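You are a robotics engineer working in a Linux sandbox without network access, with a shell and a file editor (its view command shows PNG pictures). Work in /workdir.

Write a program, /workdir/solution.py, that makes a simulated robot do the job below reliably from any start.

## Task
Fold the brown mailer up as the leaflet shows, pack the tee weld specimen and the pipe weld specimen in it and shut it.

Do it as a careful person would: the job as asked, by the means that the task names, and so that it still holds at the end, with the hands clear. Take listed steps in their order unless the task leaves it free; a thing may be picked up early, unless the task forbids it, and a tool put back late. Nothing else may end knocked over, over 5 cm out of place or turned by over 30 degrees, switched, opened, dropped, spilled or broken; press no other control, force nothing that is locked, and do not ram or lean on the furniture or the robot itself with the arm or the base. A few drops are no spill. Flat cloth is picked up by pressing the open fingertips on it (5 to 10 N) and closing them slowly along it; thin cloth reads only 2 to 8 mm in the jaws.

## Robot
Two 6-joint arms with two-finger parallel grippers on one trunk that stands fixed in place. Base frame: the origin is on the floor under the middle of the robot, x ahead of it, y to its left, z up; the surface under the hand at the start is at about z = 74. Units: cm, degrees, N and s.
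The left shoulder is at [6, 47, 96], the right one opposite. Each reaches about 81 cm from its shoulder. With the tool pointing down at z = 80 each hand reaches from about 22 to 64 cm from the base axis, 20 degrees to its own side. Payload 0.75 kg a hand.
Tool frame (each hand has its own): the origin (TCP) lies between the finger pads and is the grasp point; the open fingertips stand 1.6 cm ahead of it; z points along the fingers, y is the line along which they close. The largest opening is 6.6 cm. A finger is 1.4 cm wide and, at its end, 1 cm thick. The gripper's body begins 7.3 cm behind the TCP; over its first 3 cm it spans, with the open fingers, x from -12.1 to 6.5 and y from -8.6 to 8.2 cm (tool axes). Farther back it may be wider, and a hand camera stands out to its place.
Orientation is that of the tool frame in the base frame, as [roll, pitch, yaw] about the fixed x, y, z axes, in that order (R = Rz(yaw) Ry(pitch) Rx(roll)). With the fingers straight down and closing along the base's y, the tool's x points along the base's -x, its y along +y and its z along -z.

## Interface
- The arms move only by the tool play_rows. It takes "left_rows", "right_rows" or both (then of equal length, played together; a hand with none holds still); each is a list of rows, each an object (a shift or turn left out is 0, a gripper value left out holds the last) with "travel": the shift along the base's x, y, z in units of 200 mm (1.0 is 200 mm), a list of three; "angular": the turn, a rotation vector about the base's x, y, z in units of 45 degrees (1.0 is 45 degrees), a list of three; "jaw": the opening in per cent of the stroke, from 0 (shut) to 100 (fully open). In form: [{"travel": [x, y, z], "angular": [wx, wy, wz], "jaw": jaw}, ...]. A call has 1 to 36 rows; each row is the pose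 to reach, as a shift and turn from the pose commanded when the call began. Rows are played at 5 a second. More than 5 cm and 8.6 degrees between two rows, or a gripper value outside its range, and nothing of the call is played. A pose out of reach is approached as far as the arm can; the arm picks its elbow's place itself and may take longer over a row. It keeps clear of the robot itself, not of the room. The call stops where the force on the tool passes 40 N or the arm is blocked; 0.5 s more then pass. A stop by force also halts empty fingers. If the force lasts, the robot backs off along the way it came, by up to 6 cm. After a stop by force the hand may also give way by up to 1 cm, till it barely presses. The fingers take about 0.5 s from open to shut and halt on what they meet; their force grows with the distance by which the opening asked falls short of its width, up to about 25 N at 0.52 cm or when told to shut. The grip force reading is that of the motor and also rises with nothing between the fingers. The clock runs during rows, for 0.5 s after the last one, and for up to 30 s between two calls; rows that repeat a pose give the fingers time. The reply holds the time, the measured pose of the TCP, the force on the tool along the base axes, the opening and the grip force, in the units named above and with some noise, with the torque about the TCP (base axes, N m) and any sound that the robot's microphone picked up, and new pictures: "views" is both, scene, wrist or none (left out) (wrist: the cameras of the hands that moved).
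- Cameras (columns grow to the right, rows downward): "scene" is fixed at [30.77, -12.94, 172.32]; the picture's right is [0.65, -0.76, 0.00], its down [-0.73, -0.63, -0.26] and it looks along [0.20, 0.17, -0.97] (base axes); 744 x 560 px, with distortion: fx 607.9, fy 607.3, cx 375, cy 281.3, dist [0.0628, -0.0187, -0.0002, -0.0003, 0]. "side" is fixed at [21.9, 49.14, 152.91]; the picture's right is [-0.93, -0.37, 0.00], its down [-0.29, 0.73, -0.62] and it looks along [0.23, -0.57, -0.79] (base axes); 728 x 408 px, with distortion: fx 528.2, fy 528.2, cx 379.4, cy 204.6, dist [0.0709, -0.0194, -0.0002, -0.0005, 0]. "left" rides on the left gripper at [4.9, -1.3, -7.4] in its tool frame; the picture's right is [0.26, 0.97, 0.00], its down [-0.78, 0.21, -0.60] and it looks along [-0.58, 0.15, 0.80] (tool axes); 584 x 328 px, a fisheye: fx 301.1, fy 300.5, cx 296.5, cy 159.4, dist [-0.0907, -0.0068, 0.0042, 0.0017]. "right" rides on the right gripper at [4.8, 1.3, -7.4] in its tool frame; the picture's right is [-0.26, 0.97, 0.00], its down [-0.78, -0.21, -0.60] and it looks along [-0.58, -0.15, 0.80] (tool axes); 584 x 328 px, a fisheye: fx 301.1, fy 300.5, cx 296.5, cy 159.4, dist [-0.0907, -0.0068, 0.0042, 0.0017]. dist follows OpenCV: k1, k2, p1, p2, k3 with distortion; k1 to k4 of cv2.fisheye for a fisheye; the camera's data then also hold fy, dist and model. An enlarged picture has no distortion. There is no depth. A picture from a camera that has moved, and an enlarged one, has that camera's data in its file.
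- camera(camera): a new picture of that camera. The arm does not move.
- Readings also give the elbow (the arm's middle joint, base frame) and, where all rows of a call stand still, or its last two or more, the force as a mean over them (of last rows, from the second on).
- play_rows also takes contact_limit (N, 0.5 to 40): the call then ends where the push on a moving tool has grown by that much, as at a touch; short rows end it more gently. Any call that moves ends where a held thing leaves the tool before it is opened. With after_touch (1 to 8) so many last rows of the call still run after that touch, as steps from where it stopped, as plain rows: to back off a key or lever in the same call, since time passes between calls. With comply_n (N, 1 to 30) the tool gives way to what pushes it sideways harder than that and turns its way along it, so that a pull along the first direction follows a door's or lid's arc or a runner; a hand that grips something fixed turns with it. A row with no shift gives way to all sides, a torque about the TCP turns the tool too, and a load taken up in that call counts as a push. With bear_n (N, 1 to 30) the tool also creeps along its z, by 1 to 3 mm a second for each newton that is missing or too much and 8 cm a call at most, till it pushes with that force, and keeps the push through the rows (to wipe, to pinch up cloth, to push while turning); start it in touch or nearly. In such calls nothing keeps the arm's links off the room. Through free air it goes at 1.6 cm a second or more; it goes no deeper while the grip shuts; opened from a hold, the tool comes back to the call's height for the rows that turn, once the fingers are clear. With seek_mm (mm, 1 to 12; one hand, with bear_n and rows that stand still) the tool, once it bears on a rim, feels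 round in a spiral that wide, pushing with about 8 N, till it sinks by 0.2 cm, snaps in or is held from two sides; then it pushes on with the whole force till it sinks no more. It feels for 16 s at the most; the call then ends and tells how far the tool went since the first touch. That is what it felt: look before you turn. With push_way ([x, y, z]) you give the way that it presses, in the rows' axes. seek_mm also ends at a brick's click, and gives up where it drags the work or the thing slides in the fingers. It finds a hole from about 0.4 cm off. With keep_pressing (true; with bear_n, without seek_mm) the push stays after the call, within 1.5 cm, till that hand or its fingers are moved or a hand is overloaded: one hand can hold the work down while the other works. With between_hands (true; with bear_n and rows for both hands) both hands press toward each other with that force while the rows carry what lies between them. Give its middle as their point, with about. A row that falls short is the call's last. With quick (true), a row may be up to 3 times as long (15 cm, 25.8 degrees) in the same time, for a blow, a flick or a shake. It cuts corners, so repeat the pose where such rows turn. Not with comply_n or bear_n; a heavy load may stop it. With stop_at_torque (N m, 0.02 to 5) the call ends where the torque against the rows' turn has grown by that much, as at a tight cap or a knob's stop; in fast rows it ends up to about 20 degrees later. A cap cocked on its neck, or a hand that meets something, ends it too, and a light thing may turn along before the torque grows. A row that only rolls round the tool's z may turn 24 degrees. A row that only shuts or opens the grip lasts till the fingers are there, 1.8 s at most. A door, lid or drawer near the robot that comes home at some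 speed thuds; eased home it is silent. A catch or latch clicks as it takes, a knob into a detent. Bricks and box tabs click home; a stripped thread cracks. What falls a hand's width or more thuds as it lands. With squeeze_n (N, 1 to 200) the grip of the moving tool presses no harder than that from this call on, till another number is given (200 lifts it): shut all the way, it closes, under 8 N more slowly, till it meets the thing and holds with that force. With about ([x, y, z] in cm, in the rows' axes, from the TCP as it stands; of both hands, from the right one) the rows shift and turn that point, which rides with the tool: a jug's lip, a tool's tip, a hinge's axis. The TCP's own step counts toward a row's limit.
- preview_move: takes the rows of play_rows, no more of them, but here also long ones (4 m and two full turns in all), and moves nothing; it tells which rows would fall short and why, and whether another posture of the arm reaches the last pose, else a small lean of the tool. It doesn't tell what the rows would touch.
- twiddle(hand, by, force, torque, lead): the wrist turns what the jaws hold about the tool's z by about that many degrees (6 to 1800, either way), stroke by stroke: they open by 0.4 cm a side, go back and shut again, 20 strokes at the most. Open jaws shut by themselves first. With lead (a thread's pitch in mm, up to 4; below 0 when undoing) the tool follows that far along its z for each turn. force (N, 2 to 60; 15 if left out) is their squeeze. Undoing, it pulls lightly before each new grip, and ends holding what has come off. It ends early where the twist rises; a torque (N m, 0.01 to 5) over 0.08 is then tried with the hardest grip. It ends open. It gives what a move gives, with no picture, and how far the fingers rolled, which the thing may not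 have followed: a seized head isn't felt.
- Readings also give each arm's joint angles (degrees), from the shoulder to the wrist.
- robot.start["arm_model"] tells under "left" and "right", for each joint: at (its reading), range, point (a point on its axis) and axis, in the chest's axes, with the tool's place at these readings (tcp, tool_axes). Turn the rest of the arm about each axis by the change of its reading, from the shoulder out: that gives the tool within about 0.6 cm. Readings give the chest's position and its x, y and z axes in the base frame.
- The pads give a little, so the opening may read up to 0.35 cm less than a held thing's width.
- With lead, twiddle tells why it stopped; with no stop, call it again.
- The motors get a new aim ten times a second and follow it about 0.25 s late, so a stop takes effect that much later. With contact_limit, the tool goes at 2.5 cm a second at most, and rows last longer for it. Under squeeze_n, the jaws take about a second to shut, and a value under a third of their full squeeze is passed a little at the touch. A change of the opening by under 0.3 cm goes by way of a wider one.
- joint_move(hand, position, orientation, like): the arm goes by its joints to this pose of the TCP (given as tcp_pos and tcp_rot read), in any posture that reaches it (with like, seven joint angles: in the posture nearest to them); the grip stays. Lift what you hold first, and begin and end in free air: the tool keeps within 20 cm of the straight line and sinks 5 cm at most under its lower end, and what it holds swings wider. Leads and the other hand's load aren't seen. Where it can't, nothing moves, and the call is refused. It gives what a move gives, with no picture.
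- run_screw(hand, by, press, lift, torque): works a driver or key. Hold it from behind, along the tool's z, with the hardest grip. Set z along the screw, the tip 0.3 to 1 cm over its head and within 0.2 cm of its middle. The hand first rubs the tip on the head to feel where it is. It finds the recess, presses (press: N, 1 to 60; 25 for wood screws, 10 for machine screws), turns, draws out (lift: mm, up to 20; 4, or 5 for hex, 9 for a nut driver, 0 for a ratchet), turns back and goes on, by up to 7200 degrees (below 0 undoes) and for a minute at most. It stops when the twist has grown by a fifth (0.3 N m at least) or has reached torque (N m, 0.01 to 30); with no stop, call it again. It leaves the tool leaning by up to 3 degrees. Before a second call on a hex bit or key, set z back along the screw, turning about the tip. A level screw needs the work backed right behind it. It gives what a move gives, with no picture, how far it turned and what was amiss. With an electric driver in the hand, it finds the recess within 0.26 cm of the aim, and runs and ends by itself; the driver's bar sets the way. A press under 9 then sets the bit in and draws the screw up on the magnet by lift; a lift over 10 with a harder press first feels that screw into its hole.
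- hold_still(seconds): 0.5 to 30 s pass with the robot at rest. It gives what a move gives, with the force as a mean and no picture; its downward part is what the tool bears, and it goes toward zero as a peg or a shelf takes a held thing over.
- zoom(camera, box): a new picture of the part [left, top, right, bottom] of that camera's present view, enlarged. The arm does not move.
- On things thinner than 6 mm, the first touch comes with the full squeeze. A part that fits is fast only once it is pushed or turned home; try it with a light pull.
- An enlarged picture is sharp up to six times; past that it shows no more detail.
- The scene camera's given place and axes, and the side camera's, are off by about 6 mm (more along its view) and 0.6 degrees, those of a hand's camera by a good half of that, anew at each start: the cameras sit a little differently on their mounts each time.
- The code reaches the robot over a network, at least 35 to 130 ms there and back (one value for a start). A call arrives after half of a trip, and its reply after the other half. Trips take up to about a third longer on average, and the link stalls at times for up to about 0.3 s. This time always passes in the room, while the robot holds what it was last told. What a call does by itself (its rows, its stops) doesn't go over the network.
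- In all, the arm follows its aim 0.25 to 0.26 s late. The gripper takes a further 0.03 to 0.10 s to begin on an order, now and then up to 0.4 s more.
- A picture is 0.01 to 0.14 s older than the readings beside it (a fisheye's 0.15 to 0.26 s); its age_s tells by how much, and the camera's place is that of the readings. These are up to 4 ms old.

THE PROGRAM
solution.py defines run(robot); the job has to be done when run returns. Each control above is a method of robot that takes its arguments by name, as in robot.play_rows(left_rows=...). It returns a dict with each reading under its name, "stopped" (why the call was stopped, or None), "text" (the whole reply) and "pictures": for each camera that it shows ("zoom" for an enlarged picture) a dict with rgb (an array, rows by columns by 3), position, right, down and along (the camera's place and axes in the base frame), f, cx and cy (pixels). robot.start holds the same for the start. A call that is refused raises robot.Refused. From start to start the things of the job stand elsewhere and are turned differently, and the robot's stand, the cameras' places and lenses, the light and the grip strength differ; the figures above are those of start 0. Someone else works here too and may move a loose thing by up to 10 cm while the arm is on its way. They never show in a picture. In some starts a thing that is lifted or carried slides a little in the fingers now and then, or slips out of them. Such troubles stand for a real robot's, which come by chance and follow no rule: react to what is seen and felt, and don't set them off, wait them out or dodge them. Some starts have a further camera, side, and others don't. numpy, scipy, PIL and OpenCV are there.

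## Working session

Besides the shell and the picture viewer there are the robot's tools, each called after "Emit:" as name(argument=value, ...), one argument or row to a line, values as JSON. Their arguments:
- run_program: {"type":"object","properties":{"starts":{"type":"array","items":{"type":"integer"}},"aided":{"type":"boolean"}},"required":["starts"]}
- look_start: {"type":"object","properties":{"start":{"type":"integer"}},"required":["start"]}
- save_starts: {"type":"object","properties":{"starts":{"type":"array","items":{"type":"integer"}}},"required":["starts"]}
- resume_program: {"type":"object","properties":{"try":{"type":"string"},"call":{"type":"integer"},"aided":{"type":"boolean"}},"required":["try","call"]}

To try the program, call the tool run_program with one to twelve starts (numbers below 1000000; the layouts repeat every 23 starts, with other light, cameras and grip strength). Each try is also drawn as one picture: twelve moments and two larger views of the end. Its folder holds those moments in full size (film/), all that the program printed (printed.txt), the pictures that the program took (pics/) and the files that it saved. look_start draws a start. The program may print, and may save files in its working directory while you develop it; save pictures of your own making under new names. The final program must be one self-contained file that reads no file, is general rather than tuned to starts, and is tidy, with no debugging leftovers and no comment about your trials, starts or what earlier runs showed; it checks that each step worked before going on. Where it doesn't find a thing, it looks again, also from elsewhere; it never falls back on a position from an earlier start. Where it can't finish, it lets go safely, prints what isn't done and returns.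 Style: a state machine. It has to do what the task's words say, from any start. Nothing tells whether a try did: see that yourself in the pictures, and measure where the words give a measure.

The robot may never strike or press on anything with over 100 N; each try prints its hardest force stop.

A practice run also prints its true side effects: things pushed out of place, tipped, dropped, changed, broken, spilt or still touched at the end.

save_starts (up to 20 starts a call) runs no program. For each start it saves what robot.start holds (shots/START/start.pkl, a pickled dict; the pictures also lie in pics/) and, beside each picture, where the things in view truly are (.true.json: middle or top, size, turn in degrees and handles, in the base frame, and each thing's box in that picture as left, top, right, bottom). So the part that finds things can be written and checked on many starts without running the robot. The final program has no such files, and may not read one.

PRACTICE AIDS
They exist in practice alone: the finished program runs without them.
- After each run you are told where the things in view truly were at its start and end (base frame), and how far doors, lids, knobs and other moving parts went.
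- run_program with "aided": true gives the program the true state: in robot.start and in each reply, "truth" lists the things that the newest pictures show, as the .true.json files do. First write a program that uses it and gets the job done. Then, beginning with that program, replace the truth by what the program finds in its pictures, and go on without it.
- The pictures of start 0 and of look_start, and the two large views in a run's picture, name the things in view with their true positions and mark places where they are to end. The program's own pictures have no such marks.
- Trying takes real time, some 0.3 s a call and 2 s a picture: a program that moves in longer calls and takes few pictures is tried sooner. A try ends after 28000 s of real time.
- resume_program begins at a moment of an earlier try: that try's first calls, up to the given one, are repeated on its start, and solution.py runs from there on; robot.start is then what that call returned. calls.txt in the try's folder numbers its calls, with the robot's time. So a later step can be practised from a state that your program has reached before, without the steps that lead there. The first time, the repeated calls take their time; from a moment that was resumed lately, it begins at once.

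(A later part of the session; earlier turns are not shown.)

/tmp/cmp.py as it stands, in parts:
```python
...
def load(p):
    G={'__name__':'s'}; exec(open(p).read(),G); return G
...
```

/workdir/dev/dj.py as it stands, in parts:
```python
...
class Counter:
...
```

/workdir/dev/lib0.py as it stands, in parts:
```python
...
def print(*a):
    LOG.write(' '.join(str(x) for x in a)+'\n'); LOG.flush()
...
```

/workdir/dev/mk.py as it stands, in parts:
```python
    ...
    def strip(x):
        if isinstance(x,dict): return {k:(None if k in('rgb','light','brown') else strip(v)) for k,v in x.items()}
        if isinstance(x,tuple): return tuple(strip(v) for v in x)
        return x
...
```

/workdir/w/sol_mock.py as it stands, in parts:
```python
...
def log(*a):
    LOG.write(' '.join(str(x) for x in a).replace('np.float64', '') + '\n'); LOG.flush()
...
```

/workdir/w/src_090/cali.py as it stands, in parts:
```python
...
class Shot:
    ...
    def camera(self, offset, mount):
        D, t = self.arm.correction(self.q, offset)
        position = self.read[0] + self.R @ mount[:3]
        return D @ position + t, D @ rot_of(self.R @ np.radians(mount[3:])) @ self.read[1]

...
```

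View /workdir/w/a.png

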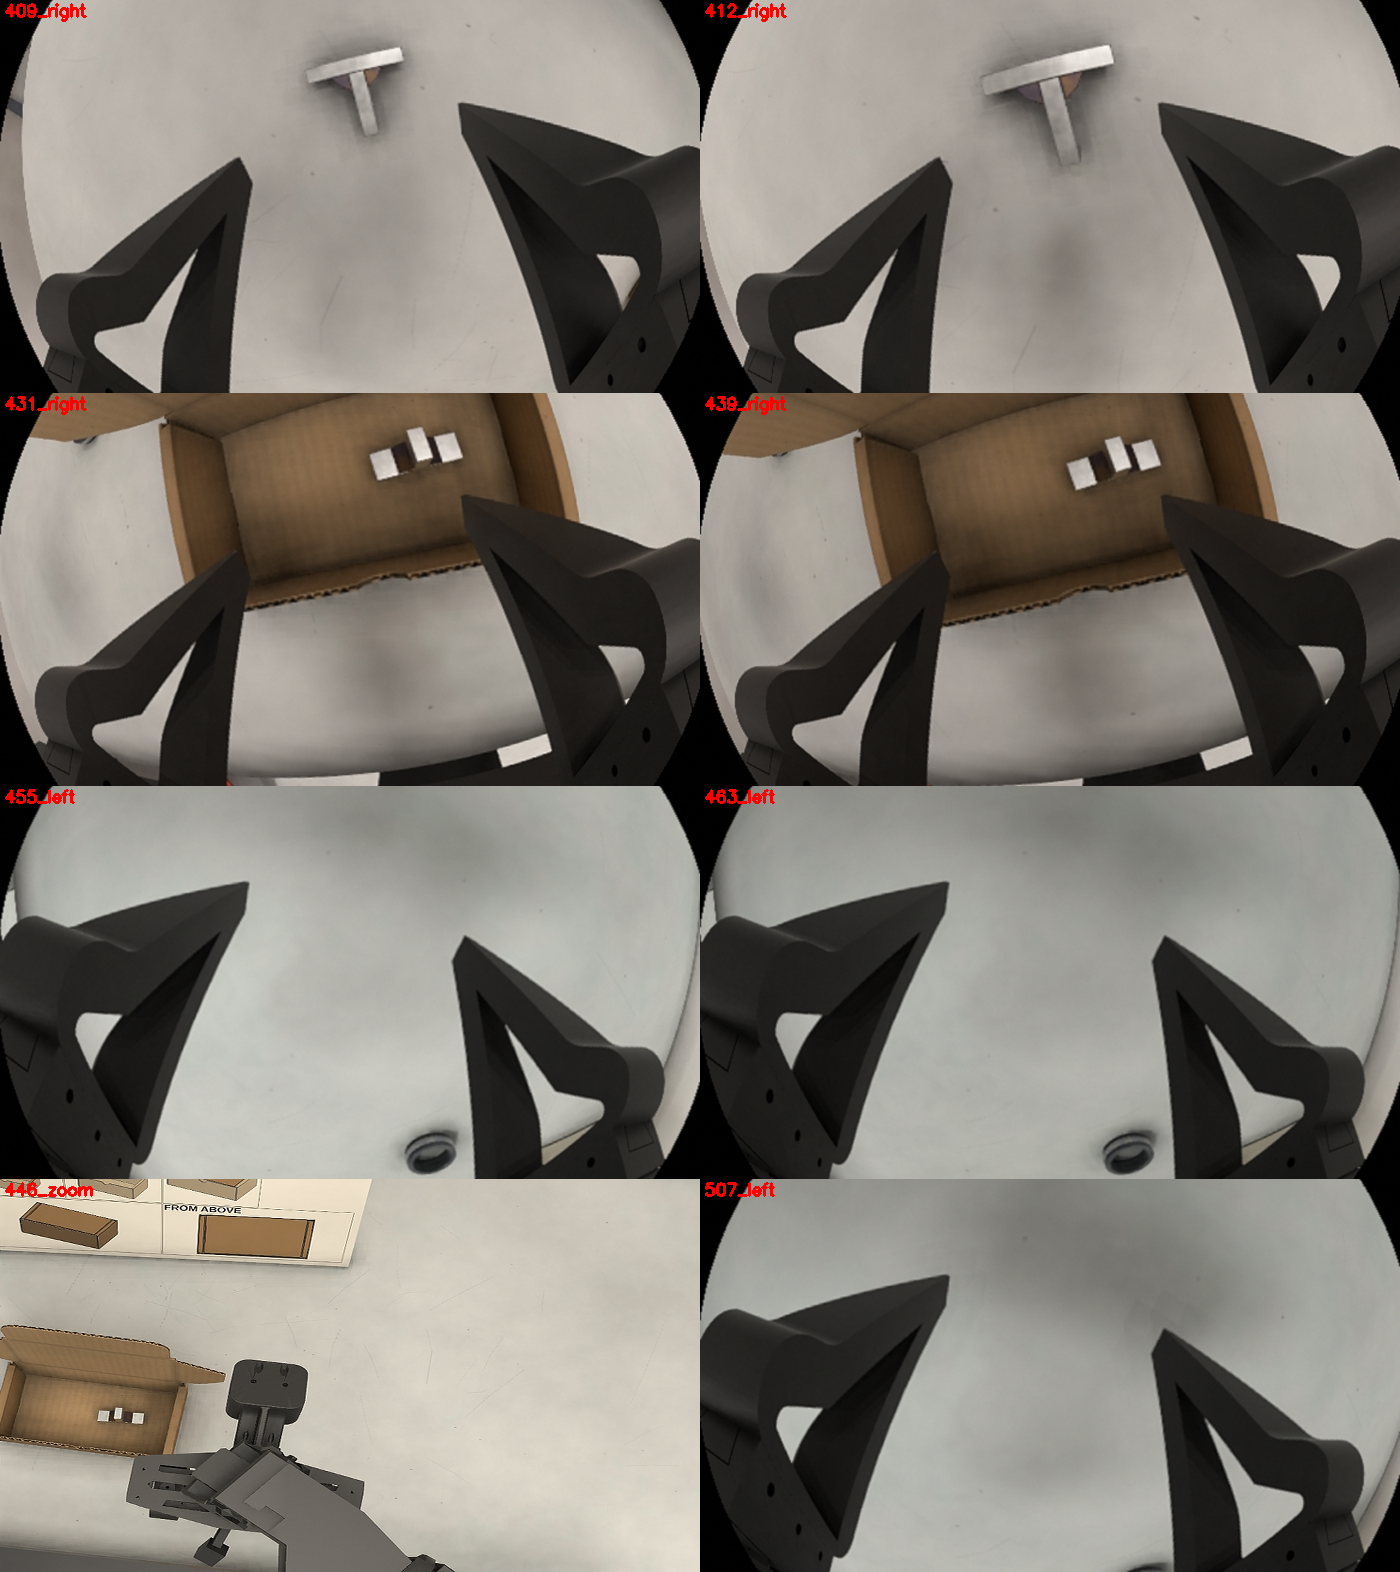

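```bash
cd /workdir; cat > solution.py <<'E'
def run(robot):
    s = robot.start
    print({k: s.get(k) for k in ('clock', 'right_tcp_pos', 'right_tcp_rot', 'right_finger_gap', 'right_gripper_force')})
    r = robot.camera(camera='right')
    print([(t['centre'], t['yaw'], t['tilt']) for t in r['truth'] if 'tee' in t['name']])
E
```

```text
(no output)
```

Emit:
resume_program(
  try="090_start1025",
  call=372,
  aided=true,
)

```text
start 1025: the program ran to its end; ended at 776 s after 1 calls; force stops 0; side effects: lab tee is still touched; picture: runs/091_start1025/film.png
truly, at the start (base frame, cm): brown mailer middle [28.5, -14.4, 74.1], turned -96.0 degrees; tee weld specimen middle [36.3, -38.5, 74.8], turned -56.0 degrees; brown mailer inside top [28.9, -14.4, 74.3], turned -96.0 degrees; pipe weld specimen middle [54.8, 16.4, 74.8], turned 127.0 degrees; brown mailer left wall top middle [30.1, 1.1, 74.1], turned to -0.0 degrees (shut 90.0, open 0.0); brown mailer left back ear middle [37.6, -4.0, 74.1], turned to 0.0 degrees (shut 90.0, open 0.0); brown mailer left inner wall middle [30.4, 4.3, 74.1], turned to -0.0 degrees (shut 90.0, open 0.0); brown mailer left outer wall middle [29.7, -2.2, 74.1], turned to -0.0 degrees (shut 90.0, open 0.0); brown mailer left lid wing middle [45.5, -5.7, 74.1], turned to 0.0 degrees (shut 90.0, open 0.0); brown mailer left front ear middle [21.7, -2.4, 74.1], turned to -0.0 degrees (shut 90.0, open 0.0); brown mailer back wall middle [36.6, -15.2, 74.1], turned to -0.0 degrees (shut 90.0, open 0.0); brown mailer right inner wall middle [26.7, -33.1, 74.1], turned to -0.0 degrees (shut 90.0, open 0.0); brown mailer right back ear middle [35.3, -26.4, 74.1], turned to 0.0 degrees (shut 90.0,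 open 0.0); brown mailer right wall top middle [27.0, -29.9, 74.1], turned to -0.0 degrees (shut 90.0, open 0.0); brown mailer right outer wall middle [27.3, -26.6, 74.1], turned to -0.0 degrees (shut 90.0, open 0.0); brown mailer lid middle [44.5, -16.0, 74.1], turned to -0.0 degrees (shut 90.0, open 0.0)
truly, at the end (base frame, cm): brown mailer middle [37.5, -0.4, 74.1], turned -91.0 degrees; tee weld specimen middle [36.2, -38.5, 82.3], turned -55.0 degrees; brown mailer inside top [37.9, -0.4, 74.3], turned -91.0 degrees; pipe weld specimen middle [51.5, 22.4, 74.8], turned 126.0 degrees; brown mailer left lid wing middle [43.7, 9.8, 85.0], turned to 0.7 degrees (shut 90.0, open 0.0); brown mailer left wall top middle [37.7, 8.6, 80.1], turned to 82.4 degrees (shut 90.0, open 0.0); brown mailer left front ear middle [34.8, 8.7, 77.0], turned to 89.4 degrees (shut 90.0, open 0.0); brown mailer left outer wall middle [37.7, 9.0, 77.1], turned to 89.6 degrees (shut 90.0, open 0.0); brown mailer left inner wall middle [37.7, 8.3, 77.3], turned to 96.9 degrees (shut 90.0, open 0.0); brown mailer left back ear middle [40.8, 8.6, 77.1], turned to 89.4 degrees (shut 90.0, open 0.0); brown mailer tuck flap middle [44.1, -0.5, 92.6], turned to 0.1 degrees (shut 90.0, open 0.0); brown mailer lid middle [43.5, -0.5, 85.0], turned to 0.4 degrees (shut 90.0, open 0.0); brown mailer right lid wing middle [43.1, -10.8, 85.0], turned to 6.0 degrees (shut 90.0, open 0.0); brown mailer front wall middle [32.4, -0.3, 77.1], turned to 89.8 degrees (shut 90.0, open 0.0); brown mailer right wall top middle [37.3, -9.4, 80.1], turned to 80.7 degrees (shut 90.0, open 0.0); brown mailer right outer wall middle [37.3, -9.7, 77.1], turned to 89.6 degrees (shut 90.0, open 0.0)
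truly, parts that move: brown mailer left wall top turns from 90 (shut) to 0 (open) degrees: -0 at the start, -0.8 to 96.3 on the way, 82.4 at the end; brown mailer left back ear turns from 90 (shut) to 0 (open) degrees: 0 at the start, -21.3 to 134.2 on the way, 89.4 at the end; brown mailer left inner wall turns from 90 (shut) to 0 (open) degrees: -0 at the start, -0 to 109.6 on the way, 96.9 at the end; brown mailer left outer wall turns from 90 (shut) to 0 (open) degrees: -0 at the start, -0.1 to 90.3 on the way, 89.6 at the end; brown mailer left lid wing turns from 90 (shut) to 0 (open) degrees: 0 at the start, 0 to 1 on the way, 0.7 at the end; brown mailer left front ear turns from 90 (shut) to 0 (open) degrees: -0 at the start, -31 to 147.8 on the way, 89.4 at the end; brown mailer back wall turns from 90 (shut) to 0 (open) degrees: -0 at the start, -0 to 145.5 on the way, 85.2 at the end; brown mailer right inner wall turns from 90 (shut) to 0 (open) degrees: -0 at the start, -0 to 110.7 on the way, 98.6 at the end
{'clock': 775.4, 'right_tcp_pos': [37.29, -38.21, 84.51], 'right_tcp_rot': [-177.5, -17.9, -140.9], 'right_finger_gap': 0.75, 'right_gripper_force': 33.5}
[([36.2, -38.5, 82.3], -55.0, 0)]
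```

Emit:
resume_program(
  try="090_start1025",
  call=376,
  aided=true,
)

```text
start 1025: the program ran to its end; ended at 785 s after 1 calls; force stops 0; side effects: lab tee is still touched; picture: runs/092_start1025/film.png
truly, at the start (base frame, cm): brown mailer middle [28.5, -14.4, 74.1], turned -96.0 degrees; tee weld specimen middle [36.3, -38.5, 74.8], turned -56.0 degrees; brown mailer inside top [28.9, -14.4, 74.3], turned -96.0 degrees; pipe weld specimen middle [54.8, 16.4, 74.8], turned 127.0 degrees; brown mailer left wall top middle [30.1, 1.1, 74.1], turned to -0.0 degrees (shut 90.0, open 0.0); brown mailer left back ear middle [37.6, -4.0, 74.1], turned to 0.0 degrees (shut 90.0, open 0.0); brown mailer left inner wall middle [30.4, 4.3, 74.1], turned to -0.0 degrees (shut 90.0, open 0.0); brown mailer left outer wall middle [29.7, -2.2, 74.1], turned to -0.0 degrees (shut 90.0, open 0.0); brown mailer left lid wing middle [45.5, -5.7, 74.1], turned to 0.0 degrees (shut 90.0, open 0.0); brown mailer left front ear middle [21.7, -2.4, 74.1], turned to -0.0 degrees (shut 90.0, open 0.0); brown mailer back wall middle [36.6, -15.2, 74.1], turned to -0.0 degrees (shut 90.0, open 0.0); brown mailer right inner wall middle [26.7, -33.1, 74.1], turned to -0.0 degrees (shut 90.0, open 0.0); brown mailer right back ear middle [35.3, -26.4, 74.1], turned to 0.0 degrees (shut 90.0, open 0.0); brown mailer right wall top middle [27.0, -29.9, 74.1], turned to -0.0 degrees (shut 90.0, open 0.0); brown mailer right outer wall middle [27.3, -26.6, 74.1], turned to -0.0 degrees (shut 90.0, open 0.0); brown mailer lid middle [44.5, -16.0, 74.1], turned to -0.0 degrees (shut 90.0, open 0.0)
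truly, at the end (base frame, cm): brown mailer middle [37.5, -0.4, 74.1], turned -91.0 degrees; tee weld specimen middle [37.0, -3.5, 83.0], turned 89.0 degrees; brown mailer inside top [37.9, -0.4, 74.3], turned -91.0 degrees; pipe weld specimen middle [51.5, 22.4, 74.8], turned 126.0 degrees; brown mailer right wall top middle [37.3, -9.4, 80.1], turned to 80.7 degrees (shut 90.0, open 0.0); brown mailer lid middle [43.5, -0.5, 85.0], turned to 0.4 degrees (shut 90.0, open 0.0); brown mailer front wall middle [32.4, -0.3, 77.1], turned to 89.8 degrees (shut 90.0, open 0.0); brown mailer right inner wall middle [37.3, -9.0, 77.3], turned to 98.6 degrees (shut 90.0, open 0.0); brown mailer right outer wall middle [37.3, -9.7, 77.1], turned to 89.6 degrees (shut 90.0, open 0.0); brown mailer right lid wing middle [43.1, -10.8, 85.0], turned to 6.0 degrees (shut 90.0, open 0.0); brown mailer right back ear middle [40.5, -9.5, 77.1], turned to 89.4 degrees (shut 90.0, open 0.0); brown mailer back wall middle [42.9, -0.5, 77.1], turned to 85.2 degrees (shut 90.0, open 0.0); brown mailer tuck flap middle [44.1, -0.5, 92.6], turned to 0.1 degrees (shut 90.0, open 0.0); brown mailer left wall top middle [37.7, 8.6, 80.1], turned to 82.4 degrees (shut 90.0, open 0.0); brown mailer left inner wall middle [37.7, 8.3, 77.3], turned to 96.9 degrees (shut 90.0, open 0.0); brown mailer left front ear middle [34.8, 8.7, 77.0], turned to 89.4 degrees (shut 90.0, open 0.0)
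truly, parts that move: brown mailer left wall top turns from 90 (shut) to 0 (open) degrees: -0 at the start, -0 to 82.4 on the way, 82.4 at the end; brown mailer left back ear turns from 90 (shut) to 0 (open) degrees: 0 at the start, 0 to 89.4 on the way, 89.4 at the end; brown mailer left inner wall turns from 90 (shut) to 0 (open) degrees: -0 at the start, -0 to 96.9 on the way, 96.9 at the end; brown mailer left outer wall turns from 90 (shut) to 0 (open) degrees: -0 at the start, -0 to 89.6 on the way, 89.6 at the end; brown mailer left lid wing turns from 90 (shut) to 0 (open) degrees: 0 at the start, 0 to 0.7 on the way, 0.7 at the end; brown mailer left front ear turns from 90 (shut) to 0 (open) degrees: -0 at the start, -0 to 89.4 on the way, 89.4 at the end; brown mailer back wall turns from 90 (shut) to 0 (open) degrees: -0 at the start, -0 to 85.2 on the way, 85.2 at the end; brown mailer right inner wall turns from 90 (shut) to 0 (open) degrees: -0 at the start, -0 to 98.6 on the way, 98.6 at the end
{'clock': 785.1, 'right_tcp_pos': [36.28, -3.44, 85.23], 'right_tcp_rot': [178.6, -18.5, 2.8], 'right_finger_gap': 0.72, 'right_gripper_force': 32.8}
[([37.0, -3.5, 83.0], 89.0, 0)]
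```

```bash
cd /workdir; cp w/solution_090.py solution.py; ls runs | tail -3
```

```text
090_start1035
091_start1025
092_start1025
```

```bash
cd /workdir; cat > solution.py <<'E'
def run(robot):
    s = robot.start
    print(s['text'][:420])
    print({k: s.get(k) for k in ('clock', 'right_tcp_pos', 'right_tcp_rot', 'right_finger_gap', 'right_gripper_force', 'right_ft_force')})
    r = robot.camera(camera='right')
    print([(t['centre'], t['yaw'], t['tilt']) for t in r['truth'] if 'tee' in t['name']])
E
```

```text
(no output)
```

Emit:
resume_program(
  try="090_start1025",
  call=377,
  aided=true,
)

```text
start 1025: the program ran to its end; ended at 787 s after 1 calls; force stops 0; side effects: lab tee is still touched; picture: runs/093_start1025/film.png
truly, at the start (base frame, cm): brown mailer middle [28.5, -14.4, 74.1], turned -96.0 degrees; tee weld specimen middle [36.3, -38.5, 74.8], turned -56.0 degrees; brown mailer inside top [28.9, -14.4, 74.3], turned -96.0 degrees; pipe weld specimen middle [54.8, 16.4, 74.8], turned 127.0 degrees; brown mailer left wall top middle [30.1, 1.1, 74.1], turned to -0.0 degrees (shut 90.0, open 0.0); brown mailer left back ear middle [37.6, -4.0, 74.1], turned to 0.0 degrees (shut 90.0, open 0.0); brown mailer left inner wall middle [30.4, 4.3, 74.1], turned to -0.0 degrees (shut 90.0, open 0.0); brown mailer left outer wall middle [29.7, -2.2, 74.1], turned to -0.0 degrees (shut 90.0, open 0.0); brown mailer left lid wing middle [45.5, -5.7, 74.1], turned to 0.0 degrees (shut 90.0, open 0.0); brown mailer left front ear middle [21.7, -2.4, 74.1], turned to -0.0 degrees (shut 90.0, open 0.0); brown mailer back wall middle [36.6, -15.2, 74.1], turned to -0.0 degrees (shut 90.0, open 0.0); brown mailer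 right inner wall middle [26.7, -33.1, 74.1], turned to -0.0 degrees (shut 90.0, open 0.0); brown mailer right back ear middle [35.3, -26.4, 74.1], turned to 0.0 degrees (shut 90.0, open 0.0); brown mailer right wall top middle [27.0, -29.9, 74.1], turned to -0.0 degrees (shut 90.0, open 0.0); brown mailer right outer wall middle [27.3, -26.6, 74.1], turned to -0.0 degrees (shut 90.0, open 0.0); brown mailer lid middle [44.5, -16.0, 74.1], turned to -0.0 degrees (shut 90.0, open 0.0)
truly, at the end (base frame, cm): brown mailer middle [37.5, -0.4, 74.1], turned -91.0 degrees; tee weld specimen middle [38.4, -3.4, 75.7], turned 89.0 degrees; brown mailer inside top [37.9, -0.4, 74.3], turned -91.0 degrees; pipe weld specimen middle [51.5, 22.4, 74.8], turned 126.0 degrees; brown mailer right inner wall middle [37.3, -9.0, 77.3], turned to 98.6 degrees (shut 90.0, open 0.0); brown mailer front wall middle [32.4, -0.3, 77.1], turned to 89.8 degrees (shut 90.0, open 0.0); brown mailer right outer wall middle [37.3, -9.7, 77.1], turned to 89.6 degrees (shut 90.0, open 0.0); brown mailer back wall middle [42.9, -0.5, 77.1], turned to 85.2 degrees (shut 90.0, open 0.0); brown mailer right wall top middle [37.3, -9.4, 80.1], turned to 80.7 degrees (shut 90.0, open 0.0); brown mailer right back ear middle [40.5, -9.5, 77.1], turned to 89.4 degrees (shut 90.0, open 0.0); brown mailer lid middle [43.5, -0.5, 85.0], turned to 0.4 degrees (shut 90.0, open 0.0); brown mailer left inner wall middle [37.7, 8.3, 77.3], turned to 96.9 degrees (shut 90.0, open 0.0); brown mailer right lid wing middle [43.1, -10.8, 85.0], turned to 6.0 degrees (shut 90.0, open 0.0); brown mailer left wall top middle [37.7, 8.6, 80.1], turned to 82.4 degrees (shut 90.0, open 0.0); brown mailer left outer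 wall middle [37.7, 9.0, 77.1], turned to 89.6 degrees (shut 90.0, open 0.0); brown mailer left back ear middle [40.8, 8.6, 77.1], turned to 89.4 degrees (shut 90.0, open 0.0)
truly, parts that move: brown mailer left wall top turns from 90 (shut) to 0 (open) degrees: -0 at the start, -0 to 82.4 on the way, 82.4 at the end; brown mailer left back ear turns from 90 (shut) to 0 (open) degrees: 0 at the start, 0 to 89.4 on the way, 89.4 at the end; brown mailer left inner wall turns from 90 (shut) to 0 (open) degrees: -0 at the start, -0 to 96.9 on the way, 96.9 at the end; brown mailer left outer wall turns from 90 (shut) to 0 (open) degrees: -0 at the start, -0 to 89.6 on the way, 89.6 at the end; brown mailer left lid wing turns from 90 (shut) to 0 (open) degrees: 0 at the start, 0 to 0.7 on the way, 0.7 at the end; brown mailer left front ear turns from 90 (shut) to 0 (open) degrees: -0 at the start, -0 to -0 on the way, -0 at the end; brown mailer back wall turns from 90 (shut) to 0 (open) degrees: -0 at the start, -0 to 85.2 on the way, 85.2 at the end; brown mailer right inner wall turns from 90 (shut) to 0 (open) degrees: -0 at the start, -0 to 98.6 on the way, 98.6 at the end
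clock: 787.1
left_tcp_pos: [32.5, 22.55, 95.05]
left_tcp_rot: [-178.1, 27.9, 113.0]
left_ft_force: [1.5, -1.6, -1.3]
left_torque: [0.02, -0.02, -0.03]
left_finger_gap: 6.59
left_gripper_force: 0.1
left_joint angles: [33.6, -8.3, 0.0, 125.8, 25.0, 42.4, -49.5]
left_elbow: [7.08, 45.86, 126.86]
right_tcp_pos: [37.59, -3.33, 77.9]
right_tcp_rot: [179.0, -18.3, 3.1]
right_ft_force: [-5.6, -10.1, 3.3]
right_torque: [-0.18
{'clock': 787.1, 'right_tcp_pos': [37.59, -3.33, 77.9], 'right_tcp_rot': [179.0, -18.3, 3.1], 'right_finger_gap': 0.75, 'right_gripper_force': 33.5, 'right_ft_force': [-5.6, -10.1, 3.3]}
[([38.4, -3.4, 75.7], 89.0, 1)]
```

Emit:
resume_program(
  try="090_start1025",
  call=378,
  aided=true,
)

```text
start 1025: the program ran to its end; ended at 789 s after 1 calls; force stops 0; side effects: none; picture: runs/094_start1025/film.png
truly, at the start (base frame, cm): brown mailer middle [28.5, -14.4, 74.1], turned -96.0 degrees; tee weld specimen middle [36.3, -38.5, 74.8], turned -56.0 degrees; brown mailer inside top [28.9, -14.4, 74.3], turned -96.0 degrees; pipe weld specimen middle [54.8, 16.4, 74.8], turned 127.0 degrees; brown mailer left wall top middle [30.1, 1.1, 74.1], turned to -0.0 degrees (shut 90.0, open 0.0); brown mailer left back ear middle [37.6, -4.0, 74.1], turned to 0.0 degrees (shut 90.0, open 0.0); brown mailer left inner wall middle [30.4, 4.3, 74.1], turned to -0.0 degrees (shut 90.0, open 0.0); brown mailer left outer wall middle [29.7, -2.2, 74.1], turned to -0.0 degrees (shut 90.0, open 0.0); brown mailer left lid wing middle [45.5, -5.7, 74.1], turned to 0.0 degrees (shut 90.0, open 0.0); brown mailer left front ear middle [21.7, -2.4, 74.1], turned to -0.0 degrees (shut 90.0, open 0.0); brown mailer back wall middle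 [36.6, -15.2, 74.1], turned to -0.0 degrees (shut 90.0, open 0.0); brown mailer right inner wall middle [26.7, -33.1, 74.1], turned to -0.0 degrees (shut 90.0, open 0.0); brown mailer right back ear middle [35.3, -26.4, 74.1], turned to 0.0 degrees (shut 90.0, open 0.0); brown mailer right wall top middle [27.0, -29.9, 74.1], turned to -0.0 degrees (shut 90.0, open 0.0); brown mailer right outer wall middle [27.3, -26.6, 74.1], turned to -0.0 degrees (shut 90.0, open 0.0); brown mailer lid middle [44.5, -16.0, 74.1], turned to -0.0 degrees (shut 90.0, open 0.0)
truly, at the end (base frame, cm): brown mailer middle [37.5, -0.4, 74.1], turned -91.0 degrees; tee weld specimen middle [38.4, -3.4, 75.1], turned 89.0 degrees; brown mailer inside top [37.9, -0.4, 74.3], turned -91.0 degrees; pipe weld specimen middle [51.5, 22.4, 74.8], turned 126.0 degrees; brown mailer right inner wall middle [37.3, -9.0, 77.3], turned to 98.6 degrees (shut 90.0, open 0.0); brown mailer front wall middle [32.4, -0.3, 77.1], turned to 89.8 degrees (shut 90.0, open 0.0); brown mailer back wall middle [42.9, -0.5, 77.1], turned to 85.2 degrees (shut 90.0, open 0.0); brown mailer right outer wall middle [37.3, -9.7, 77.1], turned to 89.6 degrees (shut 90.0, open 0.0); brown mailer right wall top middle [37.3, -9.4, 80.1], turned to 80.7 degrees (shut 90.0, open 0.0); brown mailer right back ear middle [40.5, -9.5, 77.1], turned to 89.4 degrees (shut 90.0, open 0.0); brown mailer lid middle [43.5, -0.5, 85.0], turned to 0.4 degrees (shut 90.0, open 0.0); brown mailer left inner wall middle [37.7, 8.3, 77.3], turned to 96.9 degrees (shut 90.0, open 0.0); brown mailer right lid wing middle [43.1, -10.8, 85.0], turned to 6.0 degrees (shut 90.0, open 0.0); brown mailer left wall top middle [37.7, 8.6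, 80.1], turned to 82.4 degrees (shut 90.0, open 0.0); brown mailer left outer wall middle [37.7, 9.0, 77.1], turned to 89.6 degrees (shut 90.0, open 0.0); brown mailer left back ear middle [40.8, 8.6, 77.1], turned to 89.4 degrees (shut 90.0, open 0.0)
truly, parts that move: brown mailer left wall top turns from 90 (shut) to 0 (open) degrees: -0 at the start, -0 to 82.4 on the way, 82.4 at the end; brown mailer left back ear turns from 90 (shut) to 0 (open) degrees: 0 at the start, 0 to 89.4 on the way, 89.4 at the end; brown mailer left inner wall turns from 90 (shut) to 0 (open) degrees: -0 at the start, -0 to 96.9 on the way, 96.9 at the end; brown mailer left outer wall turns from 90 (shut) to 0 (open) degrees: -0 at the start, -0 to 89.6 on the way, 89.6 at the end; brown mailer left lid wing turns from 90 (shut) to 0 (open) degrees: 0 at the start, 0 to 0 on the way, 0 at the end; brown mailer left front ear turns from 90 (shut) to 0 (open) degrees: -0 at the start, -0 to 89.4 on the way, 89.4 at the end; brown mailer back wall turns from 90 (shut) to 0 (open) degrees: -0 at the start, -0 to 85.2 on the way, 85.2 at the end; brown mailer right inner wall turns from 90 (shut) to 0 (open) degrees: -0 at the start, -0 to 98.6 on the way, 98.6 at the end
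clock: 788.6
left_tcp_pos: [32.5, 22.55, 95.05]
left_tcp_rot: [-178.1, 27.9, 113.0]
left_ft_force: [1.5, -1.5, -1.3]
left_mean force: [1.59, -1.45, -0.76]
left_torque: [0.06, -0.03, -0.06]
left_finger_gap: 6.59
left_gripper_force: 0.2
left_joint angles: [33.6, -8.3, 0.0, 125.8, 25.0, 42.4, -49.5]
left_elbow: [7.33, 46.02, 126.58]
right_tcp_pos: [37.63, -3.25, 77.91]
right_tcp_rot: [179.1, -18.4, 3.1]
right_ft_force: 
{'clock': 788.6, 'right_tcp_pos': [37.63, -3.25, 77.91], 'right_tcp_rot': [179.1, -18.4, 3.1], 'right_finger_gap': 1.92, 'right_gripper_force': 0.1, 'right_ft_force': [-4.2, -7.4, 2.4]}
[([38.4, -3.4, 75.1], 89.0, 0)]
```

```bash
cd /workdir; cp w/solution_090.py solution.py; ls runs | tail -2; ls runs/09[34]*/pics
```

```text
093_start1025
094_start1025
runs/093_start1025/pics:
431_right.json
431_right.png

runs/094_start1025/pics:
433_right.json
433_right.png
```

```bash
cd /workdir; cat > solution.py <<'E'
def run(robot):
    r = robot.camera(camera='right')
    print([(t['centre'], t['yaw'], t['tilt']) for t in r['truth'] if 'tee' in t['name']])
E
python3 - <<'E'
import json
for n in ('431_right','439_right'):
    j=json.load(open(f'/workdir/runs/090_start1025/pics/{n}.json')); print(n,{k:j[k] for k in j if k in('position','age_s')})
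E
ls runs/090_start1025/film
```

```text
431_right {'position': [34.62, -0.63, 95.34], 'age_s': 0.195}
439_right {'position': [35.14, -0.6, 95.26], 'age_s': 0.177}
00_0s.png
01_38s.png
02_78s.png
03_133s.png
04_194s.png
05_276s.png
06_386s.png
07_543s.png
08_715s.png
09_883s.png
10_1040s.png
11_1161s.png
```

Emit:
resume_program(
  try="090_start1025",
  call=381,
  aided=true,
)

```text
start 1025: the program ran to its end; ended at 793 s after 1 calls; force stops 0; side effects: none; picture: runs/095_start1025/film.png
truly, at the start (base frame, cm): brown mailer middle [28.5, -14.4, 74.1], turned -96.0 degrees; tee weld specimen middle [36.3, -38.5, 74.8], turned -56.0 degrees; brown mailer inside top [28.9, -14.4, 74.3], turned -96.0 degrees; pipe weld specimen middle [54.8, 16.4, 74.8], turned 127.0 degrees; brown mailer left wall top middle [30.1, 1.1, 74.1], turned to -0.0 degrees (shut 90.0, open 0.0); brown mailer left back ear middle [37.6, -4.0, 74.1], turned to 0.0 degrees (shut 90.0, open 0.0); brown mailer left inner wall middle [30.4, 4.3, 74.1], turned to -0.0 degrees (shut 90.0, open 0.0); brown mailer left outer wall middle [29.7, -2.2, 74.1], turned to -0.0 degrees (shut 90.0, open 0.0); brown mailer left lid wing middle [45.5, -5.7, 74.1], turned to 0.0 degrees (shut 90.0, open 0.0); brown mailer left front ear middle [21.7, -2.4, 74.1], turned to -0.0 degrees (shut 90.0, open 0.0); brown mailer back wall middle [36.6, -15.2, 74.1], turned to -0.0 degrees (shut 90.0, open 0.0); brown mailer right inner wall middle [26.7, -33.1, 74.1], turned to -0.0 degrees (shut 90.0, open 0.0); brown mailer right back ear middle [35.3, -26.4, 74.1], turned to 0.0 degrees (shut 90.0, open 0.0); brown mailer right wall top middle [27.0, -29.9, 74.1], turned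 to -0.0 degrees (shut 90.0, open 0.0); brown mailer right outer wall middle [27.3, -26.6, 74.1], turned to -0.0 degrees (shut 90.0, open 0.0); brown mailer lid middle [44.5, -16.0, 74.1], turned to -0.0 degrees (shut 90.0, open 0.0)
truly, at the end (base frame, cm): brown mailer middle [37.5, -0.4, 74.1], turned -91.0 degrees; tee weld specimen middle [38.4, -3.4, 75.1], turned 89.0 degrees; brown mailer inside top [37.9, -0.4, 74.3], turned -91.0 degrees; pipe weld specimen middle [51.5, 22.4, 74.8], turned 126.0 degrees; brown mailer front wall middle [32.4, -0.3, 77.1], turned to 89.8 degrees (shut 90.0, open 0.0); brown mailer lid middle [43.5, -0.5, 85.0], turned to 0.4 degrees (shut 90.0, open 0.0); brown mailer left wall top middle [37.7, 8.6, 80.1], turned to 82.4 degrees (shut 90.0, open 0.0); brown mailer tuck flap middle [44.1, -0.5, 92.6], turned to 0.1 degrees (shut 90.0, open 0.0); brown mailer right wall top middle [37.3, -9.4, 80.1], turned to 80.7 degrees (shut 90.0, open 0.0); brown mailer left inner wall middle [37.7, 8.3, 77.3], turned to 96.9 degrees (shut 90.0, open 0.0); brown mailer back wall middle [42.9, -0.5, 77.1], turned to 85.2 degrees (shut 90.0, open 0.0); brown mailer right inner wall middle [37.3, -9.0, 77.3], turned to 98.6 degrees (shut 90.0, open 0.0); brown mailer left outer wall middle [37.7, 9.0, 77.1], turned to 89.6 degrees (shut 90.0, open 0.0); brown mailer left lid wing middle [43.7, 9.8, 85.0], turned to 0.7 degrees (shut 90.0, open 0.0); brown mailer right outer wall middle [37.3, -9.7, 77.1], turned to 89.6 degrees (shut 90.0, open 0.0); brown mailer right lid wing middle [43.1, -10.8, 85.0], turned to 6.0 degrees (shut 90.0, open 0.0)
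truly, parts that move: brown mailer left wall top turns from 90 (shut) to 0 (open) degrees: -0 at the start, -0 to 82.4 on the way, 82.4 at the end; brown mailer left back ear turns from 90 (shut) to 0 (open) degrees: 0 at the start, 0 to 0 on the way, 0 at the end; brown mailer left inner wall turns from 90 (shut) to 0 (open) degrees: -0 at the start, -0 to 96.9 on the way, 96.9 at the end; brown mailer left outer wall turns from 90 (shut) to 0 (open) degrees: -0 at the start, -0 to 89.6 on the way, 89.6 at the end; brown mailer left lid wing turns from 90 (shut) to 0 (open) degrees: 0 at the start, 0 to 0.7 on the way, 0.7 at the end; brown mailer left front ear turns from 90 (shut) to 0 (open) degrees: -0 at the start, -0 to 89.4 on the way, 89.4 at the end; brown mailer back wall turns from 90 (shut) to 0 (open) degrees: -0 at the start, -0 to 85.2 on the way, 85.2 at the end; brown mailer right inner wall turns from 90 (shut) to 0 (open) degrees: -0 at the start, -0 to 98.6 on the way, 98.6 at the end
[([38.4, -3.4, 75.1], 89.0, 0)]
```

```bash
cd /workdir; cp w/solution_090.py solution.py
```

```text
(no output)
```

```bash
cd /workdir; python3 - <<'E'
import glob,re,collections
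cnt=collections.Counter(); ev=[]
for f in sorted(glob.glob('runs/*/log.txt')):
    cur=None
    for l in open(f):
        m=re.match(r'\s+grip (tee|pipe) (\w+) tilt (-?\d+) width (\S+)',l)
        if m: cur=(m.group(1),m.group(4),m.group(3)); seen=False
        if l.startswith('>>'): cur=None
        if cur and re.match(r'\s+(pick|pack|stow|let_go)',l):
            m=re.search(cur[0]+r'\((\S+) (\S+) (\S+) (\S+) (\S+)\)',l)
            if m:
                z,t=float(m.group(3)),float(m.group(5))
                if z>76.5 and not seen: cnt[cur[:2]]+=1; seen=True
                if t>6 and abs(t-abs(int(cur[2])-16))>6: ev.append((f.split('/')[1],cur,l.split()[0],l.split()[1],z,t))
        if cur and '!!' in l and 'not reached' not in l and 'not where' not in l: ev.append((f.split('/')[1],cur,l[:110].strip()))
print(cnt)
for e in ev[-60:]: print(*e)
E
```

```text
Counter({('pipe', '4.2'): 158, ('tee', '0.8'): 112, ('tee', '4.2'): 29})
056_start25 ('pipe', '4.2', '16') !! trouble: the pipe specimen is not in the fingers @ ['clear', 'stow', 'pick']
056_start31 ('tee', '0.8', '16') !! #86 stopped in row 8 (right hand): the held thing left the tool; the commanded pose is now the []
056_start31 ('tee', '0.8', '16') !! trouble: stopped in row 8 (right hand): the held thing left the tool; the commanded pose is now the measure
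057_start31 ('pipe', '4.2', '16') !! missed inside pipe
058_start52 ('pipe', '4.2', '16') !! missed inside pipe
059_start65 ('tee', '0.8', '16') pick #429 76.0 43.0
059_start65 ('tee', '0.8', '16') !! #430 stopped in row 3 (right hand): the held thing left the tool; the commanded pose is now the []
059_start65 ('tee', '0.8', '16') !! trouble: stopped in row 3 (right hand): the held thing left the tool; the commanded pose is now the measure
065_start100 ('pipe', '4.2', '42') !! #104 stopped in row 1 (left hand): the held thing left the tool; the commanded pose is now the  []
065_start100 ('pipe', '4.2', '42') !! trouble: stopped in row 1 (left hand): the held thing left the tool; the commanded pose is now the measured
065_start102 ('pipe', '4.2', '16') !! #414 stopped in row 3 (left hand): the held thing left the tool; the commanded pose is now the  []
065_start102 ('pipe', '4.2', '16') !! trouble: stopped in row 3 (left hand): the held thing left the tool; the commanded pose is now the measured
065_start114 ('tee', '4.2', '16') !! #353 stopped in row 3 (right hand): the held thing left the tool; the commanded pose is now the []
065_start114 ('tee', '4.2', '16') !! trouble: stopped in row 3 (right hand): the held thing left the tool; the commanded pose is now the measure
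066_start122 ('tee', '0.8', '16') !! #89 stopped in row 5 (right hand): the force on the tool passed its limit at 40 N (the reading []
066_start122 ('tee', '0.8', '16') !! trouble: stopped in row 5 (right hand): the force on the tool passed its limit at 40 N (the readings are fr
066_start129 ('pipe', '4.2', '16') !! #399 stopped in row 3 (left hand): the held thing left the tool; the commanded pose is now the  []
066_start129 ('pipe', '4.2', '16') !! trouble: stopped in row 3 (left hand): the held thing left the tool; the commanded pose is now the measured
066_start134 ('pipe', '4.2', '16') !! #87 stopped in row 3 (left hand): the held thing left the tool; the commanded pose is now the  []
066_start134 ('pipe', '4.2', '16') !! trouble: stopped in row 3 (left hand): the held thing left the tool; the commanded pose is now the measured
069_start148 ('pipe', '4.2', '16') !! #377 stopped in row 2 (left hand): the held thing left the tool; the commanded pose is now the  []
069_start148 ('pipe', '4.2', '16') !! trouble: stopped in row 2 (left hand): the held thing left the tool; the commanded pose is now the measured
084_start307 ('tee', '0.8', '16') pick #87 75.2 13.0
084_start307 ('tee', '0.8', '16') !! #88 stopped in row 3 (right hand): the held thing left the tool; the commanded pose is now the []
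084_start307 ('tee', '0.8', '16') !! trouble: stopped in row 3 (right hand): the held thing left the tool; the commanded pose is now the measure
```

```bash
cd /workdir; sed -n 218,291p src/arm.py; sed -n 125,182p src/arm.py; grep -n "def colours" -A22 src/*.py | cut -d- -f3-; grep -n "def sample" -A8 src/*.py | cut -d- -f3-
```

```text
    def follow(self, stops, hold=0, **options):
        steps, count = {}, max(map(len, stops.values())) + hold
        for arm, row in stops.items():
            if np.linalg.norm(row[-1][0] - arm.aim[0]) > 12:
                arm.trim[:] = 0
            order, way, turned, steps[arm] = arm.order, arm.way, arm.aim_q, []
            for tip, R, jaw, q in row + row[-1:] * (count - len(row)):
                moved = np.abs(q - turned) > 0.05
                way, turned = np.where(moved, np.sign(q - turned), way), np.where(moved, q, turned)
                order = one_row(order, arm.order_for(q, way))
                steps[arm].append((order, jaw, (tip, R), q, way))
        return self.play(steps, **options)

    def creep(self, arm, shift, rows):
        """Shifts a hand slowly and evenly, taking up the joints' friction on the way."""
        (tip, R), q0, way0 = arm.aim, arm.aim_q, arm.way
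        q = arm.solve(tip + shift, R)
        if q is None:
            raise Trouble('the %s hand cannot reach %s' % (arm.name, np.round(tip + shift, 1)))
        way = np.where(np.abs(q - q0) > 0.05, np.sign(q - q0), way0)
        return self.play({arm: [(arm.order_for(q0 + f * (q - q0), way0 + f * (way - way0)), arm.jaw,
                                 (tip + f * shift, R), q0 + f * (q - q0), way) for f in np.linspace(0, 1, rows + 1)[1:]]})

    def play(self, steps, carrying=False, **options):
        """Plays the steps. Card that slides in the fingers stops a call; that matters only when carrying."""
        count, done, slips, self.moved = len(next(iter(steps.values()))), 0, 0, list(steps)
        while done < count:
            size = int(np.ceil((count - done) / np.ceil((count - done) / 36)))
            rows = {}
            for arm, part in steps.items():
                p0, R0 = arm.order
                rows[arm.name + '_rows'] = [
                    dict(travel=((p - TIP * R[:, 2] - p0 + TIP * R0[:, 2]) / 20).tolist(),
                         angular=(np.degrees(rotvec(R @ R0.T)) / 45).tolist(),
                         jaw=float(np.clip(100 * jaw / OPEN, 0, 100))) for (p, R), jaw, *_ in part[done:done + size]]
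            reply = self.take(self.robot.play_rows(**rows, **options))
            stopped = reply['stopped']
            row = re.search(r'row (\d+)', stopped or '')
            done += min(int(row.group(1)), size) if row else size
            for arm, part in steps.items():
                arm.order, arm.jaw, arm.aim, arm.aim_q, arm.way = part[done - 1]
            if stopped or 'out of reach' in reply['text']:
                slid = 'left the tool' in (stopped or '')
                for arm in steps if slid else self.arms.values():
                    self.recover(arm)
                slips += 1
                if carrying or slips > 4 or not slid:
                    raise Trouble(stopped or 'a pose was out of reach')
                done -= 1
        return self.reply

    def settle(self, *arms, within=0.12):
        """In free air, corrects what the servos fall short of their aim."""
        self.wait()
        for _ in range(3):
            steps = {}
            for arm in arms:
                q = arm.solve(*arm.pose(), margin=-5)
                if q is None or np.linalg.norm(arm.error()) < within:
                    continue
                short = np.clip(arm.aim_q - q, -0.7, 0.7)
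                short[np.abs(short) < 0.06] = 0
                arm.trim += 0.8 * short
                way = np.where(short != 0, np.sign(short), arm.way)
                steps[arm] = [(arm.order_for(arm.aim_q, way), arm.jaw, arm.aim, arm.aim_q, way)] * 3
            if not steps:
                break
            self.play(steps)

    def wait(self, seconds=0.5):
        self.take(self.robot.hold_still(seconds=seconds))

    def picture(self, camera):
        return self.robot.camera(camera=camera)['pictures'][camera]
        tip, jaw, q = (a[i] + f * (b[i] - a[i]) for i in (0, 2, 3))
        for _ in range(12):
            p, R, axes, points = self.chain(q)
            error = tip - p
            if np.abs(error).max() < 0.003:
                return tip, R, jaw, q
            q[:3] += np.clip(np.degrees(np.linalg.solve(np.cross(axes[:3], p - points[:3]).T, error)), -10, 10)
        raise Trouble('the %s hand cannot pass %s' % (self.name, np.round(tip, 1)))


class Body:
    """Both arms and the cameras."""

    def __init__(self, robot):
        self.robot = robot
        self.reply = robot.start
        self.arms = {h: Arm(h, robot.start) for h in HANDS}
        self.left, self.right = self.arms['left'], self.arms['right']
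        self.clicks = 0
        self.moved = []                             # the arms that moved last

    def take(self, reply):
        self.reply = reply
        self.clicks += 'click' in reply['text']
        for arm in self.arms.values():
            arm.take(reply)
        return reply

    def send(self, arm, q):
        """Sends an arm to joint angles; this also fixes the commanded pose anew."""
        arm.trim[:] = 0
        p, R = arm.order = arm.order_for(q, arm.way)
        arm.aim_q, arm.aim = q, arm.chain(q)[:2]
        self.take(self.robot.joint_move(
            hand=arm.name, position=(p - TIP * R[:, 2]).tolist(), like=np.insert(q - arm.offset, 2, 0).tolist(),
            orientation=Rotation.from_matrix(R).as_euler('xyz', degrees=True).tolist()))

    def recover(self, arm):
        """After a stop, tells an arm to stay where it is."""
        arm.way = np.zeros(6)
        try:
            self.send(arm, arm.q + arm.offset)
        except self.robot.Refused:
            arm.order = arm.read
            arm.rest_here()

    def jump(self, arm, tip, R):
        """Goes by the joints to a pose in free air."""
        q = arm.solve(tip, R, HOME)
        if q is None:
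            raise Trouble('the %s hand cannot reach its place' % arm.name)
        arm.way = np.sign(q - arm.aim_q)
        self.send(arm, q)
        if self.reply['stopped']:
            self.recover(arm)
            raise Trouble('the %s arm was stopped on its way' % arm.name)

    def plan(self, paths, speed=None):
src/see.py:5:def colours(view):
    """Adds to a view how brown and how bright each pixel is, the table being white."""
    image = cv2.GaussianBlur(view.rgb.astype(np.float32), (0, 0), 0.7)
    small = image[::4, ::4].reshape(-1, 3)
    small = small[(small.max(1) < 252) & (small.min(1) > 20)]
    blue = small[:, 2]
    white = np.median(small[blue >= np.percentile(blue, 88)], 0)
    raw, image = image, image / white
    view.light = image.mean(2)
    view.brown = (image[..., 0] - image[..., 2]) / (image[..., 0] + image[..., 2] + 0.25)
    card = view.brown[view.brown > 0.1]
    view.brown /= np.median(card) if len(card) > 300 else 0.22
    yellow = (raw[..., 1] / (raw[..., 2] + 1) / max(np.median(small[:, 1] / blue), 1) - 1) / 0.12
    if np.mean((raw[..., 1] > 248) & (yellow > 0.5)) > 0.01:            # overexposed card is pale yellow
        view.brown = np.where(raw[..., 0] > 245, np.minimum(yellow, 1), view.brown)
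    return view


class Box:
    """The mailer's place on the table and the angle of each crease."""

    def __init__(self, x, y, yaw, angles=None):
        self.x, self.y, self.yaw = x, y, yaw
src/geo.py:124:def sample(image, pixels):
    p = np.asarray(pixels, np.float32)
    flat = p.reshape(-1, p.shape[-2], 2) if p.ndim > 2 else p[None]
    out = cv2.remap(image, flat[..., 0], flat[..., 1], cv2.INTER_LINEAR, borderMode=cv2.BORDER_REPLICATE)
    return out.reshape(p.shape[:-1] + image.shape[2:])


# ---------------------------------------------------------------- the mailer's blank
# Box frame: origin on the table under the floor's middle, x along the floor's long side, y toward the lid.
```

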